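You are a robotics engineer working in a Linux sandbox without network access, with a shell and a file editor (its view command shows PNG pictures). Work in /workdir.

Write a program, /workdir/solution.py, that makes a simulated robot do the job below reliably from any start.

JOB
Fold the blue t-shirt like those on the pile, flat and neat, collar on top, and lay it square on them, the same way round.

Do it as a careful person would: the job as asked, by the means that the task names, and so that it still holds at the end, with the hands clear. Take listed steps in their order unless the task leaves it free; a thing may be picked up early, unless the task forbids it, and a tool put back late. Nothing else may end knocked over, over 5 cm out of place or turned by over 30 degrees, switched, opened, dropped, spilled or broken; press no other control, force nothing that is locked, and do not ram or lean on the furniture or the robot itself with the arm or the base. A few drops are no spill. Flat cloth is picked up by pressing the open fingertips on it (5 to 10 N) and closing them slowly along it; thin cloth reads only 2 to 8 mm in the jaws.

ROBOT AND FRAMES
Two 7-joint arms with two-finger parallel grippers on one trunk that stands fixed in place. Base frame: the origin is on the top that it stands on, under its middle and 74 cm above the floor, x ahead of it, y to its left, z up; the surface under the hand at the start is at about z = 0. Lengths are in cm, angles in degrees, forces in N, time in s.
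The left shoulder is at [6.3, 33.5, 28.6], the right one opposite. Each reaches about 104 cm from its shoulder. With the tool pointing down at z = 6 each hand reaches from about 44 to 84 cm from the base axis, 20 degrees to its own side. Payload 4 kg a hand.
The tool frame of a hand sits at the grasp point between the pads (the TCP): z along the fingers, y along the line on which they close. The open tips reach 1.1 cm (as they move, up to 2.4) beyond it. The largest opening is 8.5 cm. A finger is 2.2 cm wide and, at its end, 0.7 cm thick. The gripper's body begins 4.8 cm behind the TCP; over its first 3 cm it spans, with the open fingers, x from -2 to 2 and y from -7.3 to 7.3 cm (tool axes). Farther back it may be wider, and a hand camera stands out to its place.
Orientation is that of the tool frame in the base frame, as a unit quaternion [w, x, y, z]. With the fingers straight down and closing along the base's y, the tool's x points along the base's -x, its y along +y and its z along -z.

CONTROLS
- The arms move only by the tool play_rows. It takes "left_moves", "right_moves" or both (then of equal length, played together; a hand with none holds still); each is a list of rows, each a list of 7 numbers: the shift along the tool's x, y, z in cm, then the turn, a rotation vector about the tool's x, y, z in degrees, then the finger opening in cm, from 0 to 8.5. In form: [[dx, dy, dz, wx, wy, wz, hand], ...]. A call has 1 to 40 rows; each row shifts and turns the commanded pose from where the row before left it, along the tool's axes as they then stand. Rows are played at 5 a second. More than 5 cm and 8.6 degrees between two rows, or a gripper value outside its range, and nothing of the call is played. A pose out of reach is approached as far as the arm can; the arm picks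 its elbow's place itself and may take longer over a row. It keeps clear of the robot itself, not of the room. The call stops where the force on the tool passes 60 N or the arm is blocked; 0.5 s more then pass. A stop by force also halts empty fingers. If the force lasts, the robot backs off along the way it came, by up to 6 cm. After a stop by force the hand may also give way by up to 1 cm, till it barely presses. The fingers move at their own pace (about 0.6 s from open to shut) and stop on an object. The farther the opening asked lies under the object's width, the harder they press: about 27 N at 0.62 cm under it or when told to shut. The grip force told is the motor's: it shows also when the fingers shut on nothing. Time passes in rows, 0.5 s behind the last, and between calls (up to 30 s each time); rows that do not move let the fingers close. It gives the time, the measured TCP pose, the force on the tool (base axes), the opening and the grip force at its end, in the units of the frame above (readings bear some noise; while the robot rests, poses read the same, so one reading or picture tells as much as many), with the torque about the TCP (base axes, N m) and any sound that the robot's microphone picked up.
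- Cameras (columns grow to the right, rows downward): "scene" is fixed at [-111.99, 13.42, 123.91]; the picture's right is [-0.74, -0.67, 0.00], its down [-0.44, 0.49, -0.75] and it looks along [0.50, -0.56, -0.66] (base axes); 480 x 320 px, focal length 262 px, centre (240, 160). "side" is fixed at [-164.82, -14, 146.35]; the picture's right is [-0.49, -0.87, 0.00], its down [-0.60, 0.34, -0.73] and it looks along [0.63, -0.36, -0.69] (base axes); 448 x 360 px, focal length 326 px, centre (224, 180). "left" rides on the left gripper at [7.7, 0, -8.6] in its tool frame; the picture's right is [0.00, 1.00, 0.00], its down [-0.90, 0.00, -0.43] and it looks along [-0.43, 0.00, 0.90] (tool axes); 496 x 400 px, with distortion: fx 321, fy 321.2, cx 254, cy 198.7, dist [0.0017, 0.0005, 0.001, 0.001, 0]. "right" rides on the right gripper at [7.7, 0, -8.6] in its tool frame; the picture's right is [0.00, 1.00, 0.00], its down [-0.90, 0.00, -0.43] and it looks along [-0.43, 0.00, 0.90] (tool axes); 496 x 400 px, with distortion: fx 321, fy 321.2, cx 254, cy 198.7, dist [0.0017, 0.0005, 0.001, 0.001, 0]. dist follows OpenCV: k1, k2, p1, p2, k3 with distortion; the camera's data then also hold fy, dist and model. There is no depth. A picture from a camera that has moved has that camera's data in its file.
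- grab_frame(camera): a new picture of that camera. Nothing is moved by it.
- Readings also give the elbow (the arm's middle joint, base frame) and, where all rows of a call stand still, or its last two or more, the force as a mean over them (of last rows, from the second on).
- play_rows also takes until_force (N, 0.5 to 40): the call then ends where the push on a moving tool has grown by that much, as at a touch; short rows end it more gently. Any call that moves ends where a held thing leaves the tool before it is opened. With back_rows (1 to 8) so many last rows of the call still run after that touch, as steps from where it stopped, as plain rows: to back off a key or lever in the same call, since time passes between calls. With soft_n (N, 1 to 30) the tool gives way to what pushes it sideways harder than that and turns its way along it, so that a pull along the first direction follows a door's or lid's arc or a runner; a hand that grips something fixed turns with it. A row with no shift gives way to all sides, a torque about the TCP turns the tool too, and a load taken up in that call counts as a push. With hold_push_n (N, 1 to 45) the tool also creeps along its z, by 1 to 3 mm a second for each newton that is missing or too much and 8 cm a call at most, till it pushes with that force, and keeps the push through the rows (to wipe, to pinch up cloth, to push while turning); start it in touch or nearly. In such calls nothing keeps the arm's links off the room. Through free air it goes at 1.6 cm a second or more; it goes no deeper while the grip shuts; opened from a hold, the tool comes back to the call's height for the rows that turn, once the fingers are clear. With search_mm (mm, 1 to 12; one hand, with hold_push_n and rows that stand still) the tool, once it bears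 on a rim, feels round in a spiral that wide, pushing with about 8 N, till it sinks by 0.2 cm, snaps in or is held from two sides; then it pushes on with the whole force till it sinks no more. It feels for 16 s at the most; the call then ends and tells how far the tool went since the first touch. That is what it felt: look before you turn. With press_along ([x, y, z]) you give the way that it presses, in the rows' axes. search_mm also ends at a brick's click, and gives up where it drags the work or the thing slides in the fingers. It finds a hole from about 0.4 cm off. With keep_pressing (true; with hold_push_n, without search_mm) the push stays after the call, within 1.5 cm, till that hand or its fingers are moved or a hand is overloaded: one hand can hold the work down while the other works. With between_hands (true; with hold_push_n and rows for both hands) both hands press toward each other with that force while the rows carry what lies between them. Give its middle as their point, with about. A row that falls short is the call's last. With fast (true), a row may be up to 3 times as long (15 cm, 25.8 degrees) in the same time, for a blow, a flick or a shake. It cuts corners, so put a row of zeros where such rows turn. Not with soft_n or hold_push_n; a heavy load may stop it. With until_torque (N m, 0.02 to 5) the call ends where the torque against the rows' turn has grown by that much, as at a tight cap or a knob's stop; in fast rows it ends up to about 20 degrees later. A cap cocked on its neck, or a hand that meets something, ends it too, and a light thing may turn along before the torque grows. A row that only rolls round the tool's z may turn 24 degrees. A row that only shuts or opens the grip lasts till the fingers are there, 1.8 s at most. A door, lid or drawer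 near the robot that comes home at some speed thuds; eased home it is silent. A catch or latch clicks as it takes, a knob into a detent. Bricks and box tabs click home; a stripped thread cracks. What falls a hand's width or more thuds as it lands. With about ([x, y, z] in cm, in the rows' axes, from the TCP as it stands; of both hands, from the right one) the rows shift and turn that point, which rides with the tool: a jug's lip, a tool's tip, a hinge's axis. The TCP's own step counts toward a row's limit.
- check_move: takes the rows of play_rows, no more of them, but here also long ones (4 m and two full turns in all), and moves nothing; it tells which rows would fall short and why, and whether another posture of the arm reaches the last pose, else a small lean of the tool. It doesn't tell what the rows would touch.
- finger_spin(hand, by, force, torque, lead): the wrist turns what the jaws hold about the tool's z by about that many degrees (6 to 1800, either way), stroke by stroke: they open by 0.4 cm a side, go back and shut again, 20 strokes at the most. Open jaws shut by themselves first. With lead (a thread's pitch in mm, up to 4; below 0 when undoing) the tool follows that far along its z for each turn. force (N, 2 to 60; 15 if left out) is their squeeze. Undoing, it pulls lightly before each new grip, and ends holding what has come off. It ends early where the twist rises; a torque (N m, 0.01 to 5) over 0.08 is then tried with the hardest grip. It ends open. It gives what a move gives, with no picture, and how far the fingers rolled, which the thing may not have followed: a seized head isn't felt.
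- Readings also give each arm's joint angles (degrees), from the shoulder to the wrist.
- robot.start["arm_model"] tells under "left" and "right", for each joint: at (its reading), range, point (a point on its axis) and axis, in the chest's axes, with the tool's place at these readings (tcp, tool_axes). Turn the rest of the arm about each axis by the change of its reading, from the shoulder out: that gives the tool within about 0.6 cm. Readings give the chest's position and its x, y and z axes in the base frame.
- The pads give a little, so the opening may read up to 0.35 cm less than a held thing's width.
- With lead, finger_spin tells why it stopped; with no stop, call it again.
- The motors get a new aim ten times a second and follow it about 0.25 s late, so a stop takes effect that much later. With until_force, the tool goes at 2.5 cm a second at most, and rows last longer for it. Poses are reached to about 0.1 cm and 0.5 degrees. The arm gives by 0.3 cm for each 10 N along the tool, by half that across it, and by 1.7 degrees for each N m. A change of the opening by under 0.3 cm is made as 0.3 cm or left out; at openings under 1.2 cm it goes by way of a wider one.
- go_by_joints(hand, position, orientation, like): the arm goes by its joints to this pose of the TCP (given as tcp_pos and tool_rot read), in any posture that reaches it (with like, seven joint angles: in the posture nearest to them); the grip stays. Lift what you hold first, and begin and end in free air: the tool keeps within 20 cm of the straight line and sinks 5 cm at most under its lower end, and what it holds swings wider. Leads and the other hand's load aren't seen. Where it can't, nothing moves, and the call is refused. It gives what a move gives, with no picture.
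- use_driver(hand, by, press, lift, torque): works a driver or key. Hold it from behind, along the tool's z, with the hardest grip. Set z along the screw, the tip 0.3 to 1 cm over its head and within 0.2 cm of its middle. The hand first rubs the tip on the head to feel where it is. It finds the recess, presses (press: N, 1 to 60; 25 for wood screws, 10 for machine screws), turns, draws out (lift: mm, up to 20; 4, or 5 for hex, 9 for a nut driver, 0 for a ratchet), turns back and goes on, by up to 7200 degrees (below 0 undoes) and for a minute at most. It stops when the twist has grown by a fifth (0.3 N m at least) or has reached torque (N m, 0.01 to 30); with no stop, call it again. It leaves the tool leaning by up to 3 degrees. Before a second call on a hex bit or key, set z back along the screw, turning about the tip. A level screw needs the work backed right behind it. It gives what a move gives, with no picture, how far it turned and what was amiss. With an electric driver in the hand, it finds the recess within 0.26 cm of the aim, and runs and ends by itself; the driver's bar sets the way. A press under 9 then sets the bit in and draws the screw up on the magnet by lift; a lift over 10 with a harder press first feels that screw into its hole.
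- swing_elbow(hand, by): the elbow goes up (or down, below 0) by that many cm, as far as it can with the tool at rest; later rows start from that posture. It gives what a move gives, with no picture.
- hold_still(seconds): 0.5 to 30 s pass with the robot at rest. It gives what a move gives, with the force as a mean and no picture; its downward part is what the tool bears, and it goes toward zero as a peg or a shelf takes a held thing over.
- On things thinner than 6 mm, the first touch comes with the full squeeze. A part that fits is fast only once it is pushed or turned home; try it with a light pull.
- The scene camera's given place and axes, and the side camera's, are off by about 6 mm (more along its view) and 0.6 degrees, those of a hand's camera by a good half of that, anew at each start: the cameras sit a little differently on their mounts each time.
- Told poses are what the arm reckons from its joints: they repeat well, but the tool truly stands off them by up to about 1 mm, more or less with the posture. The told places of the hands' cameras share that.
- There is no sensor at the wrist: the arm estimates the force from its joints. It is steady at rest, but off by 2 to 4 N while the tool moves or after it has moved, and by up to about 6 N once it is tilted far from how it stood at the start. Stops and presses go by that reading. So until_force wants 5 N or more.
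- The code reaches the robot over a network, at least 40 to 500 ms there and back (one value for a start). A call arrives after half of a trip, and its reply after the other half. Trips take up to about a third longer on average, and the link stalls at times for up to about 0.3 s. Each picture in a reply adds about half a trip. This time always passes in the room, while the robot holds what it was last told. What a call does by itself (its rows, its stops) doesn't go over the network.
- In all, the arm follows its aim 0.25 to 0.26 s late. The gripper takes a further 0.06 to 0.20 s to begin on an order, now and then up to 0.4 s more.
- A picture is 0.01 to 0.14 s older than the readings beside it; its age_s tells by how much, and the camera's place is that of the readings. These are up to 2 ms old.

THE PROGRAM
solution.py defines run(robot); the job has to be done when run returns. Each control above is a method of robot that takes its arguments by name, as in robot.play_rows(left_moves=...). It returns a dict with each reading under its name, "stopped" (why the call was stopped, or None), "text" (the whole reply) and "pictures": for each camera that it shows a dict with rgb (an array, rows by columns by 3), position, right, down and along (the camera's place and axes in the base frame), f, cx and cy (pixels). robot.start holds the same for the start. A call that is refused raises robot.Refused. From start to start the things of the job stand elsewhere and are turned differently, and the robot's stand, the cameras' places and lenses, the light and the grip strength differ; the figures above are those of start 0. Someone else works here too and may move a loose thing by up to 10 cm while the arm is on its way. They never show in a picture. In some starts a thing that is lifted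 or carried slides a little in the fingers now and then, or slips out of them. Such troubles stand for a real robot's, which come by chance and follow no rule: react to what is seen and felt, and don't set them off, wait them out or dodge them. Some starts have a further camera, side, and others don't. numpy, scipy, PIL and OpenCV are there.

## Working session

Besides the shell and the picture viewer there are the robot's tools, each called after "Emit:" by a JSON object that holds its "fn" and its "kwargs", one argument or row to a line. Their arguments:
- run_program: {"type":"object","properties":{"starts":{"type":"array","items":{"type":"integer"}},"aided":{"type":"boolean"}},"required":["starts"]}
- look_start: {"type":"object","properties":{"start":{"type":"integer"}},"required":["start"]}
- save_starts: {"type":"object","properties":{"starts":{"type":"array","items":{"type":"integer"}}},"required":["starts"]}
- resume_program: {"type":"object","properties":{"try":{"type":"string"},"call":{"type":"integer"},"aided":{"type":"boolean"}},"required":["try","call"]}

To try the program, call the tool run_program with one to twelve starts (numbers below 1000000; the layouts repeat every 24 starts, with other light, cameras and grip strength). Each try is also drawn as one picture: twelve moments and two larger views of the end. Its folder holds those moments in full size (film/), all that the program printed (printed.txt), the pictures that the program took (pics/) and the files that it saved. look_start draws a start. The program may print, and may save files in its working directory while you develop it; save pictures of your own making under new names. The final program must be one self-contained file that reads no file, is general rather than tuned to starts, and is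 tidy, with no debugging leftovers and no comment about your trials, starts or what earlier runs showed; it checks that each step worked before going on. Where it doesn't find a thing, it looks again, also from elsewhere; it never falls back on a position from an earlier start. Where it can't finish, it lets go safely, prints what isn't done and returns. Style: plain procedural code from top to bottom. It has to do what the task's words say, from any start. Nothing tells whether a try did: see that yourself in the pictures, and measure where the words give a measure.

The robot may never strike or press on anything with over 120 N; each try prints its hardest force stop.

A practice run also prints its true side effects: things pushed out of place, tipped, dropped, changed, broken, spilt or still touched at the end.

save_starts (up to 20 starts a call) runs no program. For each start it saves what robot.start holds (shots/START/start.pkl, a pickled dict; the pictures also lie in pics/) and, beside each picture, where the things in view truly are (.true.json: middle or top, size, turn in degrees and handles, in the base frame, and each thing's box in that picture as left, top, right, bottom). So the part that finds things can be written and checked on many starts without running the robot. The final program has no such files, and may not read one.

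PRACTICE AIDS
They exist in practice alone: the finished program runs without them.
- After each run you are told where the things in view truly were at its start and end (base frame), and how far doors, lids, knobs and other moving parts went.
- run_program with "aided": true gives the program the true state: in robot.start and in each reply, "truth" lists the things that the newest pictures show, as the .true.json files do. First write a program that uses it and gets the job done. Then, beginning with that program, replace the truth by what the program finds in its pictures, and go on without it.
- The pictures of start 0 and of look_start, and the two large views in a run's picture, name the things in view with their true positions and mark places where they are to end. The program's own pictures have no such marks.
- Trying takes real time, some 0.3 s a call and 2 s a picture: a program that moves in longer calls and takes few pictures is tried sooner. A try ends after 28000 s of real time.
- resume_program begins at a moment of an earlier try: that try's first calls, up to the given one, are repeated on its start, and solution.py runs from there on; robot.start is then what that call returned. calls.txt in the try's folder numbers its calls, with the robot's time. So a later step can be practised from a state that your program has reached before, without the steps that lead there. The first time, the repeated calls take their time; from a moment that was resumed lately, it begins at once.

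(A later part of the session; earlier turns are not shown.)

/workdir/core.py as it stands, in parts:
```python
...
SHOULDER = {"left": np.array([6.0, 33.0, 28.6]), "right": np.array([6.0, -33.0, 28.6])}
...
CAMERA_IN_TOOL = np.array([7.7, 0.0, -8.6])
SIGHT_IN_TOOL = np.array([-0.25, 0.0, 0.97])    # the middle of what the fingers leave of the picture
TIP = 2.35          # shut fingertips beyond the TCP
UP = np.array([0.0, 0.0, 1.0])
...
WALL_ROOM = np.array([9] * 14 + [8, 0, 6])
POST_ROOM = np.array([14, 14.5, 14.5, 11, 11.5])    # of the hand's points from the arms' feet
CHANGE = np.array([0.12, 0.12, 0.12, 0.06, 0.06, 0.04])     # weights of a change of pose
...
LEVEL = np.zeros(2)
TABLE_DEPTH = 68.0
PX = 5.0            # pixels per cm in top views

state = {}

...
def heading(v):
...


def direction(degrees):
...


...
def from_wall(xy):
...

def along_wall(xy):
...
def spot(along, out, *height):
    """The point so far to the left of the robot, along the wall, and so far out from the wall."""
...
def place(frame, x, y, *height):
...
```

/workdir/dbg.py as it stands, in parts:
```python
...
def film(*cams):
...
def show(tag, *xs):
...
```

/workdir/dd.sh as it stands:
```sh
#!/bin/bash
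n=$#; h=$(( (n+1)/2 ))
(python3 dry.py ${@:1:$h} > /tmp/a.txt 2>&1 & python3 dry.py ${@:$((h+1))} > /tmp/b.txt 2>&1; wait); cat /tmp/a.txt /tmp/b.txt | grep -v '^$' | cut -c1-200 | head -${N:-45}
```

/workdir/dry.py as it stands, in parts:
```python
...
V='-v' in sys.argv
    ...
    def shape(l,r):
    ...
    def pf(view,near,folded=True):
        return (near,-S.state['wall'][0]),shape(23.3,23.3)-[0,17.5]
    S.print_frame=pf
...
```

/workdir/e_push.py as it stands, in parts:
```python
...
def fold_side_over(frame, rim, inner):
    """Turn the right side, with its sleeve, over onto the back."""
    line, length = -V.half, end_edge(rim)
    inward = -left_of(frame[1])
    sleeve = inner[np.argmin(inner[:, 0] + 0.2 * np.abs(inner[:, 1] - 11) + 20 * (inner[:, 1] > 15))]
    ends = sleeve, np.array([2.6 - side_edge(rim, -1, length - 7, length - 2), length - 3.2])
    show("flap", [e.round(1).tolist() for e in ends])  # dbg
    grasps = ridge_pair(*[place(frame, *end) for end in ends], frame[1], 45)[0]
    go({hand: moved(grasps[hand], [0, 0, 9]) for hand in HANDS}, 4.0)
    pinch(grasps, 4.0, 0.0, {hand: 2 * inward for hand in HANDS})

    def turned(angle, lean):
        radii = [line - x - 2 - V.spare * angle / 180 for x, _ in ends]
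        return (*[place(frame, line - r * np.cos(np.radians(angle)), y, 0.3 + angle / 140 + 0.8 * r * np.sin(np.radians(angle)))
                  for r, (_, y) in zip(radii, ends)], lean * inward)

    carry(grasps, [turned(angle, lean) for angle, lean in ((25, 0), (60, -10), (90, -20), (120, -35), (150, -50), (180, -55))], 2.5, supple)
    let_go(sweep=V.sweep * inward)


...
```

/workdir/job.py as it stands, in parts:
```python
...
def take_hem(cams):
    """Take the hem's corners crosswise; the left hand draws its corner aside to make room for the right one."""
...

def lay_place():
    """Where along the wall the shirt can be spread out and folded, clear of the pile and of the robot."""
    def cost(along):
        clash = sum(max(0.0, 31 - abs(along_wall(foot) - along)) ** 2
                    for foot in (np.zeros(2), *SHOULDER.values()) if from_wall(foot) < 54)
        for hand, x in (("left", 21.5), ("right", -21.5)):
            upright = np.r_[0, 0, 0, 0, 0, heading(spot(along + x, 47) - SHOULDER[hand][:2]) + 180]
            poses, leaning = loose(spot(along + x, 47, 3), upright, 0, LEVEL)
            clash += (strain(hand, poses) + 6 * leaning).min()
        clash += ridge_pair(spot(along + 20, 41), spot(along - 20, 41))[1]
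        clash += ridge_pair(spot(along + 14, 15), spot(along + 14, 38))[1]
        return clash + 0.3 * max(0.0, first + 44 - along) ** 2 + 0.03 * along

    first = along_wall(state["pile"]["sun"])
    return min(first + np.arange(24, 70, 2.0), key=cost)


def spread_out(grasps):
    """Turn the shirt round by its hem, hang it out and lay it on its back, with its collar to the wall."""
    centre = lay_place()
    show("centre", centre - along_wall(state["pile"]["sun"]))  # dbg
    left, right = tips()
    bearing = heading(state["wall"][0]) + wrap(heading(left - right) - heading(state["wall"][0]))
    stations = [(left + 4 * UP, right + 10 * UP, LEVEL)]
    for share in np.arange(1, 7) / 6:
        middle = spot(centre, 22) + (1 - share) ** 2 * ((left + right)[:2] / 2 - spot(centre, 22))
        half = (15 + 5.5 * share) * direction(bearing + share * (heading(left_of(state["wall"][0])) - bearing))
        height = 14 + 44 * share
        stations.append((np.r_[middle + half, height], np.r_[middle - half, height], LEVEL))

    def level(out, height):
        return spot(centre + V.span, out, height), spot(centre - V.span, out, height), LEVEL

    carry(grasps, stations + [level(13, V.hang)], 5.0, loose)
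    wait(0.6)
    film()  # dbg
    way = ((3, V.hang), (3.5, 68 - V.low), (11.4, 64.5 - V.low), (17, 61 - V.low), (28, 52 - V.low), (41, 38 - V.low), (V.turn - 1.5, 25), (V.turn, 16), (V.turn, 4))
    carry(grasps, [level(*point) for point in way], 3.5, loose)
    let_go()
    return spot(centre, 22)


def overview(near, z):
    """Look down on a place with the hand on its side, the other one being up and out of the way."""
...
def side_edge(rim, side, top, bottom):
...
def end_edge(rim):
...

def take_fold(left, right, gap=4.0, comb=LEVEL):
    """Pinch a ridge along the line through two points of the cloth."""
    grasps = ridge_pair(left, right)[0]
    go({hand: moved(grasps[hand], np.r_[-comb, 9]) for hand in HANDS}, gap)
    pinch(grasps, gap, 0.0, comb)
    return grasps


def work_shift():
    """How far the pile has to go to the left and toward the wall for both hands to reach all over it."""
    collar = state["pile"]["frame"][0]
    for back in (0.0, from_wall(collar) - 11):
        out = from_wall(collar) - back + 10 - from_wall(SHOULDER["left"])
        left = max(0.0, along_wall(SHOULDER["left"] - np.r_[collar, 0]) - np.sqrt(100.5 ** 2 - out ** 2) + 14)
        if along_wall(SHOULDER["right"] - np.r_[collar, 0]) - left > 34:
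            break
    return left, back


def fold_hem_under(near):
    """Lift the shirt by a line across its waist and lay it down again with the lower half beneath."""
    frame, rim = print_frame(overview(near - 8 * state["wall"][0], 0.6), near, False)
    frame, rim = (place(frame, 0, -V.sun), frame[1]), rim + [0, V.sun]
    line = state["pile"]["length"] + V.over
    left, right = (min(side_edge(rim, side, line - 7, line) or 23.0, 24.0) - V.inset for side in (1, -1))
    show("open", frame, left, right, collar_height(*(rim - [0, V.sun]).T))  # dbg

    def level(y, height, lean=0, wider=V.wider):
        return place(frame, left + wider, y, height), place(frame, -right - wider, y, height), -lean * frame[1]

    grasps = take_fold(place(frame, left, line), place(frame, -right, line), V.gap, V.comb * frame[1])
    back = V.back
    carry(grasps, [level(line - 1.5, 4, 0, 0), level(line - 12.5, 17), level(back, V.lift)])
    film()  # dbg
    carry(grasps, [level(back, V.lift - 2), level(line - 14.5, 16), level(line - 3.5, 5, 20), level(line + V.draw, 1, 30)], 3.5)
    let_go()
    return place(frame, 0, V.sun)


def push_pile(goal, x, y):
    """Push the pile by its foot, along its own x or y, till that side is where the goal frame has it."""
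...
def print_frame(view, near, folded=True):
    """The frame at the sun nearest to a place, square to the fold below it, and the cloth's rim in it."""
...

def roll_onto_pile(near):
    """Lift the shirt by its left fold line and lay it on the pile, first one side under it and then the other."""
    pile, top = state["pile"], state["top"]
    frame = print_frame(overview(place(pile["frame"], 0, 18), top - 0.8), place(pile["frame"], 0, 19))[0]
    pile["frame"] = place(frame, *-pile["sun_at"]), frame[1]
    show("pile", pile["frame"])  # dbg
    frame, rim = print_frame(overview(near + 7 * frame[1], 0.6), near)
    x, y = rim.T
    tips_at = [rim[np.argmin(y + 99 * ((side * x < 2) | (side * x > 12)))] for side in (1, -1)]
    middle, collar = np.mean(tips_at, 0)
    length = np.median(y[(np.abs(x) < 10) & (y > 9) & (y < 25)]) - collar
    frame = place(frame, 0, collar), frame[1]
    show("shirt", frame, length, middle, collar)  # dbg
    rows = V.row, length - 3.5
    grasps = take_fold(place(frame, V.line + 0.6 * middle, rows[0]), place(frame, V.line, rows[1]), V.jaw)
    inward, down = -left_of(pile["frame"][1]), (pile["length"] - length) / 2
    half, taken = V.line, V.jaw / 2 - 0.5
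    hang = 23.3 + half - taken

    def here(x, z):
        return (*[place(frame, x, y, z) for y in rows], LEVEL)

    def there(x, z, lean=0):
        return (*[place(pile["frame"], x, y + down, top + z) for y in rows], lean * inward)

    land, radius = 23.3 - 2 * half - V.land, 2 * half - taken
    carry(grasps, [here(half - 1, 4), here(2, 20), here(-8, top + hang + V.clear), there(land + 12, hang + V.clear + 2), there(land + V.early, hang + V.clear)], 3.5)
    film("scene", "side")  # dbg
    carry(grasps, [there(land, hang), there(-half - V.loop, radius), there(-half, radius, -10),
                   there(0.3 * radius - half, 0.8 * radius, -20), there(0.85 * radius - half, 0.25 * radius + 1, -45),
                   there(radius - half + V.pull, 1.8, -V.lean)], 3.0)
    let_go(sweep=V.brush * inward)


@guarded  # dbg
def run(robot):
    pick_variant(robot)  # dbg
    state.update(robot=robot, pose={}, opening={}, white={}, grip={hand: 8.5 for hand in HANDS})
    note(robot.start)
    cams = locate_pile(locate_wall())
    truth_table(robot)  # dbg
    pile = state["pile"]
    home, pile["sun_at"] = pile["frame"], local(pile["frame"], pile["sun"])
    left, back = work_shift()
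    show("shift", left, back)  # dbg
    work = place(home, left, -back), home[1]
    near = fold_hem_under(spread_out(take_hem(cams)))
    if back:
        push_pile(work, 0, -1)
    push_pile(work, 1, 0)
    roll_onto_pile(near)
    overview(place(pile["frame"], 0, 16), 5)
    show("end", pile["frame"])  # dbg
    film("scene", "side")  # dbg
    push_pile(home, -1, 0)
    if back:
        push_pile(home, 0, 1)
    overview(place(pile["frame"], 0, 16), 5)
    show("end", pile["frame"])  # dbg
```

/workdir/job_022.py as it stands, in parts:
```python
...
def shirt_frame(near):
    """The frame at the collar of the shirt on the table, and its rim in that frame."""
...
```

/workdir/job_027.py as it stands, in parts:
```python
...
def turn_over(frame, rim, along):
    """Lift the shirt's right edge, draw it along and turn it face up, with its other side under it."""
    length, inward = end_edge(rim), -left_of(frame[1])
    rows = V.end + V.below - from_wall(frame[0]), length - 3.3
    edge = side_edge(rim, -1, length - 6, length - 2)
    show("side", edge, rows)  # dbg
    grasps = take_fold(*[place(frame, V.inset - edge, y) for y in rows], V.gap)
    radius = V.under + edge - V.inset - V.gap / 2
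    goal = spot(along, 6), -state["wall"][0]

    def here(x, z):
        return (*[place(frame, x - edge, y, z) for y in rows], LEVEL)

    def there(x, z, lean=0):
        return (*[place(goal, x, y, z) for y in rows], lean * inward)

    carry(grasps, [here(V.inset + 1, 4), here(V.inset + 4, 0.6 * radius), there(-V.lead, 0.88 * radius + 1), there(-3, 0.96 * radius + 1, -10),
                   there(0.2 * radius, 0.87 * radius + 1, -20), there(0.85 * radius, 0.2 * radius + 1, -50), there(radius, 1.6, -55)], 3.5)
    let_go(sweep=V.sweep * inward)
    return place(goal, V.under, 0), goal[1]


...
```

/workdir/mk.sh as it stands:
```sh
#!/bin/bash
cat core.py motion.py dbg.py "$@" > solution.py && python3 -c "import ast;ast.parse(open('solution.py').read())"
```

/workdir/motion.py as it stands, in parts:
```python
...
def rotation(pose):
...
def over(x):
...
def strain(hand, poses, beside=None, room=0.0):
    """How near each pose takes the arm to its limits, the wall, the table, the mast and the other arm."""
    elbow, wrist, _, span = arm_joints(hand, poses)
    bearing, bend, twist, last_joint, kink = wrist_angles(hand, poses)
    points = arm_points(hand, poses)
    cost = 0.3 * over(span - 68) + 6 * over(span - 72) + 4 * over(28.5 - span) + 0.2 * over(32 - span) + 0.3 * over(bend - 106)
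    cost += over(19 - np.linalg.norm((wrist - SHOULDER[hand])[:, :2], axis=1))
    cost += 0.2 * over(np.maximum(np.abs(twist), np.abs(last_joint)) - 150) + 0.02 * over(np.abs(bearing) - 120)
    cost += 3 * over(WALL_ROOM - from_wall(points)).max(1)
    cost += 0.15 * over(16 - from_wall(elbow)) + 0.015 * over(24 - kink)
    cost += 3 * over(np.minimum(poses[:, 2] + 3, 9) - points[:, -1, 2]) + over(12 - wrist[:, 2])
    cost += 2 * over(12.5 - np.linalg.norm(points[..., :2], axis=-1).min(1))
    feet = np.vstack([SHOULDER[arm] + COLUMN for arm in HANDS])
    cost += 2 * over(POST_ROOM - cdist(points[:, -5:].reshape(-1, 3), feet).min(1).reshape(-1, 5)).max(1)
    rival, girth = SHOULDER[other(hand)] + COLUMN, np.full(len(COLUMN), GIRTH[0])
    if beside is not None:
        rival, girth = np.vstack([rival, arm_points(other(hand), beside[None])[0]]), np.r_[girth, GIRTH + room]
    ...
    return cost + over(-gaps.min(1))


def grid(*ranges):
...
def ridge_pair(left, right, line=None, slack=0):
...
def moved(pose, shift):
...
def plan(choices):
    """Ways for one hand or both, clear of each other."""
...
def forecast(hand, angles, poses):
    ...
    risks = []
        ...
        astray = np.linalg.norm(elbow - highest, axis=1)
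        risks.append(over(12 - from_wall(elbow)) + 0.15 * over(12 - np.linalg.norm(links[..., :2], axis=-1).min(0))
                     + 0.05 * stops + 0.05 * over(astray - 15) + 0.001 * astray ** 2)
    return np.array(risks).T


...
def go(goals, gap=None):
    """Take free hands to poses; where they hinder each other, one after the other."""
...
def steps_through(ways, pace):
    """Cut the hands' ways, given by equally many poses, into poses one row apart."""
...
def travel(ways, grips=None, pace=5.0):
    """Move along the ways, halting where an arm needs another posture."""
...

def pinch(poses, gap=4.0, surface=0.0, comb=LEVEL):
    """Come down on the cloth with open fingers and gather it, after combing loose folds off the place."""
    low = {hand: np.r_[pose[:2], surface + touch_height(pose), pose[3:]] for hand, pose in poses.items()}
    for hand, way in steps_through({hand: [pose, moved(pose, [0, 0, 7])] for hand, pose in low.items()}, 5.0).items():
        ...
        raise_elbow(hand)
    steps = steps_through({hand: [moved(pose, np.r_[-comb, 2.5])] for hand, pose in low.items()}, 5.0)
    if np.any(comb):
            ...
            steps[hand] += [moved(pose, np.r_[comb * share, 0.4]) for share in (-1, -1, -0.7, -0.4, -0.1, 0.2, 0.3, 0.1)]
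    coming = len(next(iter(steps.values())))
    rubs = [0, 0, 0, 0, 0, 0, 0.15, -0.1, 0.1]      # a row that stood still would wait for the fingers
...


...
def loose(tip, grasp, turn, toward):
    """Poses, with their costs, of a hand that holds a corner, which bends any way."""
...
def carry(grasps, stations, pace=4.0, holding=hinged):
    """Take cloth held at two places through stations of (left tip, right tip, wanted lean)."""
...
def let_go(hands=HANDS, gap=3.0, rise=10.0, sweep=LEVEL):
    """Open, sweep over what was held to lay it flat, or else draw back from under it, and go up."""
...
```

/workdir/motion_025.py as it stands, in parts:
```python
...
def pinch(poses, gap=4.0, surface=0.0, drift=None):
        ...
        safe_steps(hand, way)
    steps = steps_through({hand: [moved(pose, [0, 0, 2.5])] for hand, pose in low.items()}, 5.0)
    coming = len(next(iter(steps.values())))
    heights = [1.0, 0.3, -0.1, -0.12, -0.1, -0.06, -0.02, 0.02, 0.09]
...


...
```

View /workdir/v/a.png

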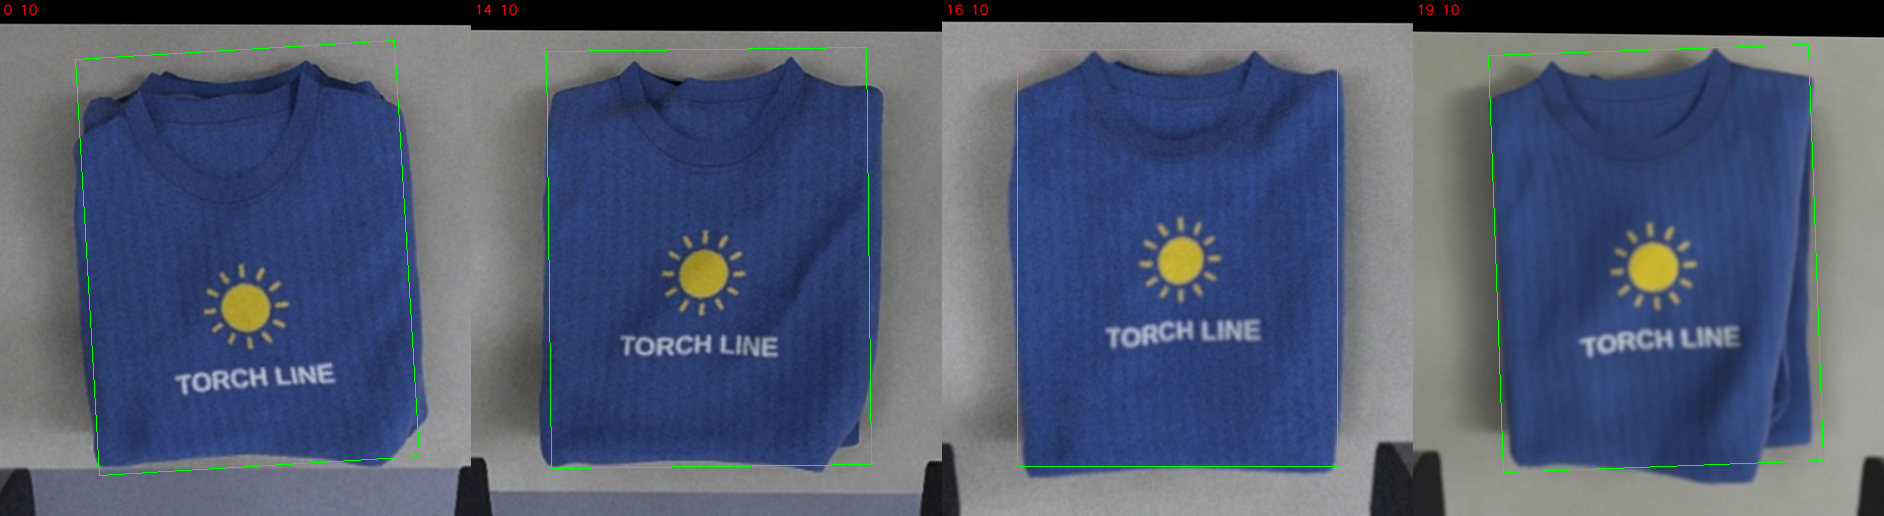

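```bash
cd /workdir && python3 - <<'E'
s=open('core.py').read()
s=s.replace("SIGHT_IN_TOOL = np.array([-0.25, 0.0, 0.97])","SIGHT_IN_TOOL = np.array([-0.31, 0.0, 0.95])")
s=s.replace("POST_ROOM =","MAST_ROOM = np.array([12.5] * 9 + [11, 9.5, 9, 9, 9, 9.5, 6.5, 7.5])\nPOST_ROOM =")
s=s.replace("TABLE_DEPTH = 68.0\n","TABLE_DEPTH = 68.0\nCOLLAR_TO_SUN = 18.0\nHALF_BODY = 23.3\n")
open('core.py','w').write(s)
s=open('motion.py').read()
s=s.replace("cost += 2 * over(12.5 - np.linalg.norm(points[..., :2], axis=-1).min(1))","cost += 3 * over(MAST_ROOM - np.linalg.norm(points[..., :2], axis=-1)).max(1)")
s=s.replace('''def pinch(poses, gap=4.0, surface=0.0, comb=LEVEL):
    """Come down on the cloth with open fingers and gather it, after combing loose folds off the place."""
''','''def pinch(poses, gap=4.0, surface=0.0):
    """Come down on the cloth with open fingers and gather it."""
''')
a=s.index("    steps = steps_through({hand: [moved(pose, np.r_[-comb");b=s.index("    coming = len(")
s=s[:a]+"    steps = steps_through({hand: [moved(pose, [0, 0, 2.5])] for hand, pose in low.items()}, 5.0)\n"+s[b:]
s=s.replace("over(12 - np.linalg.norm(links[..., :2], axis=-1).min(0))","over(11 - np.linalg.norm(links[..., :2], axis=-1).min(0))")
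open('motion.py','w').write(s)

s=open('job.py').read()
s=s.replace("def take_fold(left, right, gap=4.0, comb=LEVEL):","def take_fold(left, right, gap=4.0):").replace("np.r_[-comb, 9]","[0, 0, 9]").replace("pinch(grasps, gap, 0.0, comb)","pinch(grasps, gap)").replace(", V.gap, V.comb * frame[1])",", V.gap)")
a=s.index("def lay_place():");b=s.index("def spread_out(")
s=s[:a]+'''def lay_place(wanted):
    """How near to the wanted place along the wall the shirt can be spread out and folded, clear of the robot."""
    def cost(along):
        clash = sum(max(0.0, 29 - abs(along_wall(foot) - along)) ** 2
                    for foot in (np.zeros(2), *SHOULDER.values()) if from_wall(foot) < 54)
        for hand, x in (("left", 21.5), ("right", -21.5)):
            upright = np.r_[0, 0, 0, 0, 0, heading(spot(along + x, 47) - SHOULDER[hand][:2]) + 180]
            poses, leaning = loose(spot(along + x, 49, 3), upright, 0, LEVEL)
            clash += (strain(hand, poses) + 3 * leaning).min()
        clash += ridge_pair(spot(along + 20, 41), spot(along - 20, 41))[1]
        clash += ridge_pair(spot(along + 14, 15), spot(along + 14, 38))[1]
        return clash + 0.3 * max(0.0, wanted - along) ** 2 + 0.03 * along

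    return min(wanted + np.arange(-20, 14, 1.0), key=cost)


'''+s[b:]
s=s.replace('def spread_out(grasps):','def spread_out(grasps, wanted):').replace("centre = lay_place()","centre = lay_place(wanted)")
s=s.replace("spread_out(take_hem(cams))","spread_out(take_hem(cams), along_wall(place(work, 0, 20)) + 40)")
s=s.replace("return spot(centre, 22)\n","return spot(centre, 24)\n")
a=s.index("def fold_hem_under(near):");b=s.index("    def level(y, height, lean=0, wider")
s=s[:a]+'''def fold_hem_under(near):
    """Lift the shirt by a line across its waist and lay it down again with the lower half beneath."""
    frame, rim = shirt_frame(overview(near, 0.6), near, False)
    line = state["pile"]["length"] + V.over
    left, right = (min(side_edge(rim, side, line - 7, line) or 23.0, 24.0) - V.inset for side in (1, -1))
    show("open", frame, left, right, collar_tips(rim))  # dbg

'''+s[b:]
s=s.replace("    return place(frame, 0, V.sun)\n","    return place(frame, 0, COLLAR_TO_SUN)\n")
s=s.replace('''def roll_onto_pile(near):''','''def shirt_frame(view, near, folded=True):
    """The frame at the collar of the shirt, and its rim in that frame."""
    frame, rim = print_frame(view, near, folded)
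    return (place(frame, 0, -COLLAR_TO_SUN), frame[1]), rim + [0, COLLAR_TO_SUN]


def collar_tips(rim):
    """The point midway between the collar's two tips, if they show."""
    x, y = rim.T
    left, right = (rim[np.argmin(y + 99 * ((side * x < 3) | (side * x > 11)))] for side in (1, -1))
    return (left + right) / 2 if 12 < left[0] - right[0] < 17 and max(abs(left[1]), abs(right[1])) < 3 else None


def pat_down():
    """Press the shirt on the pile flat, spot by spot, with the open fingertips."""
    pile, top = state["pile"], state["top"]
    spots = [place(pile["frame"], x, y) for x, y in V.pats]
    yaws, size = grid(heading(pile["frame"][1]) + np.arange(-450, 451, 180), np.arange(-36, 37, 12))
    poses = np.c_[np.zeros((len(yaws), 3)), (size * direction(yaws)).T, yaws]
    reach = 1.1 * rotation(poses).apply([0, 0, 1]) - np.outer(np.abs(np.sin(np.radians(size))), UP)
    choices = [(moved(poses, np.r_[xy, top + V.press]) - np.c_[reach, 0 * reach], 0.003 * size ** 2) for xy in spots]
    lows = plan({"right": choices})["right"]
    go({"right": moved(lows[0], [0, 0, 9])}, 8.5)
    travel({"right": [moved(low, [0, 0, z]) for low in lows for z in (6, 1.5, 0, 0.1, 6)]}, None, 7.0)


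def roll_onto_pile(near):''')
a=s.index("    frame, rim = print_frame(overview(near + 7");b=s.index("    grasps = take_fold(place(frame, V.line")
s=s[:a]+'''    frame, rim = shirt_frame(overview(near, 0.6), near)
    length, collar = end_edge(rim), collar_tips(rim)
    middle = 0.0 if collar is None else np.clip(collar[0], -2, 2)
    show("shirt", frame, length, None if collar is None else collar.round(1).tolist())  # dbg
    rows = V.row, length - 3.5
'''+s[b:]
a=s.index("    carry(grasps, [there(land, hang), there(-half");b=s.index("    let_go(sweep=V.brush")
s=s[:a]+'''    carry(grasps, [there(land, hang, 0, V.skew), there(-half - V.loop, radius, 0, V.skew), there(-half, radius - V.sag, -10, V.skew),
                   there(0.3 * radius - half, 0.8 * radius - V.sag, -20), there(0.85 * radius - half, 0.25 * radius + 1 - V.sag / 2, -V.lean),
                   there(radius - half + V.pull, 1.8, -V.lean)], 3.0)
'''+s[b:]
s=s.replace('''    def there(x, z, lean=0):
        return (*[place(pile["frame"], x, y + down, top + z) for y in rows], lean * inward)

    land''','''    def there(x, z, lean=0, skew=0):
        return (*[place(pile["frame"], x - skew * i, y + down, top + z) for i, y in enumerate(rows)], lean * inward)

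    land''')
s=s.replace('''    film("scene", "side")  # dbg
    push_pile(home, -1, 0)
    if back:
        push_pile(home, 0, 1)
    overview(place(pile["frame"], 0, 16), 5)
    show("end", pile["frame"])  # dbg
''','''    film("scene", "side")  # dbg
    if V.pats:
        pat_down()
    push_pile(home, -1, 0)
    if back:
        push_pile(home, 0, 1)
    overview(place(pile["frame"], 0, 17), 5)
    show("end", pile["frame"])  # dbg
    film()  # dbg
''')
s=s.replace("np.sqrt(100.5 ** 2 - out ** 2) + 14)","np.sqrt(102.5 ** 2 - out ** 2) + 14 + V.loop)")
open('job.py','w').write(s)
s=open('dry.py').read().replace("shape(23.3,23.3)-[0,17.5]","shape(23.3,23.3)-[0,18]");open('dry.py','w').write(s)
E
cat > go.sh <<'E'
P="[(-11.5,10.5),(-11.5,27.5),(-4,29),(-4,13),(4,13),(4,29),(11.5,27.5),(11.5,10.5)]"
D="span=21.6,hang=72,turn=50,low=3.5,gap=4,over=0.8,inset=2.8,wider=0.6,back=5,lift=33,draw=0,row=10,line=14,jaw=6,land=1.5,loop=2,pull=0.5,lean=25,brush=0,clear=6,early=3,sag=1,skew=0,press=1.1,pats=$P"
python3 var.py "$D" "$@"
E
bash go.sh; ./dd.sh 0 2 3 8 15 17 6 13 11 12 16 18
```

```text
===== 0 B
* shift 14.0 * wait 15 * centre 51.0 Traceback (most recent call last):
  File "/workdir/solution.py", line 787, in g
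    try: f(robot)
         ~^^^^^^^
  File "/workdir/solution.py", line 1226, in run
    near = fold_hem_under(spread_out(take_hem(cams), along_wall(place(work, 0, 20)) + 40))
                          ~~~~~~~~~~^^^^^^^^^^^^^^^^^^^^^^^^^^^^^^^^^^^^^^^^^^^^^^^^^^^^^
  File "/workdir/solution.py", line 1052, in spread_out
    carry(grasps, stations + [level(13, V.hang)], 5.0, loose)
    ~~~~~^^^^^^^^^^^^^^^^^^^^^^^^^^^^^^^^^^^^^^^^^^^^^^^^^^^^
  File "/workdir/solution.py", line 760, in carry
    travel(plan(choices), None, pace)
           ~~~~^^^^^^^^^
  File "/workdir/solution.py", line 472, in plan
    raise FellShort("a place is out of the arms' reach")
solution.FellShort: a place is out of the arms' reach
EXC FellShort("a place is out of the arms' reach")
 sim t 36 postures 1 cpu 4
===== 2 B
* shift 19.0 * wait 15 * centre 55.0 Traceback (most recent call last):
  File "/workdir/solution.py", line 787, in g
    try: f(robot)
         ~^^^^^^^
  File "/workdir/solution.py", line 1226, in run
    near = fold_hem_under(spread_out(take_hem(cams), along_wall(place(work, 0, 20)) + 40))
                          ~~~~~~~~~~^^^^^^^^^^^^^^^^^^^^^^^^^^^^^^^^^^^^^^^^^^^^^^^^^^^^^
  File "/workdir/solution.py", line 1052, in spread_out
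    carry(grasps, stations + [level(13, V.hang)], 5.0, loose)
    ~~~~~^^^^^^^^^^^^^^^^^^^^^^^^^^^^^^^^^^^^^^^^^^^^^^^^^^^^
  File "/workdir/solution.py", line 760, in carry
    travel(plan(choices), None, pace)
           ~~~~^^^^^^^^^
  File "/workdir/solution.py", line 472, in plan
    raise FellShort("a place is out of the arms' reach")
solution.FellShort: a place is out of the arms' reach
EXC FellShort("a place is out of the arms' reach")
 sim t 32 postures 0 cpu 4
===== 3 A
* shift 12.0 * wait 30 * centre 57.0 
   !! push_pile>go {'rwall': 0.9} 
   !! push_pile {'rwall': 0.9} 
 sim t 188 postures 4 cpu 10
===== 8 A
* shift 12.0 * wait 45 * centre 57.0 
```

```bash
cd /workdir; wc -l core.py motion.py job.py; cat go.sh mk.sh dd.sh
```

```text
  289 core.py
  487 motion.py
  372 job.py
 1148 total
P="[(-11.5,10.5),(-11.5,27.5),(-4,29),(-4,13),(4,13),(4,29),(11.5,27.5),(11.5,10.5)]"
D="span=21.6,hang=72,turn=50,low=3.5,gap=4,over=0.8,inset=2.8,wider=0.6,back=5,lift=33,draw=0,row=10,line=14,jaw=6,land=1.5,loop=2,pull=0.5,lean=25,brush=0,clear=6,early=3,sag=1,skew=0,press=1.1,pats=$P"
python3 var.py "$D" "$@"
#!/bin/bash
cat core.py motion.py dbg.py "$@" > solution.py && python3 -c "import ast;ast.parse(open('solution.py').read())"
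#!/bin/bash
n=$#; h=$(( (n+1)/2 ))
(python3 dry.py ${@:1:$h} > /tmp/a.txt 2>&1 & python3 dry.py ${@:$((h+1))} > /tmp/b.txt 2>&1; wait); cat /tmp/a.txt /tmp/b.txt | grep -v '^$' | cut -c1-200 | head -${N:-45}
```

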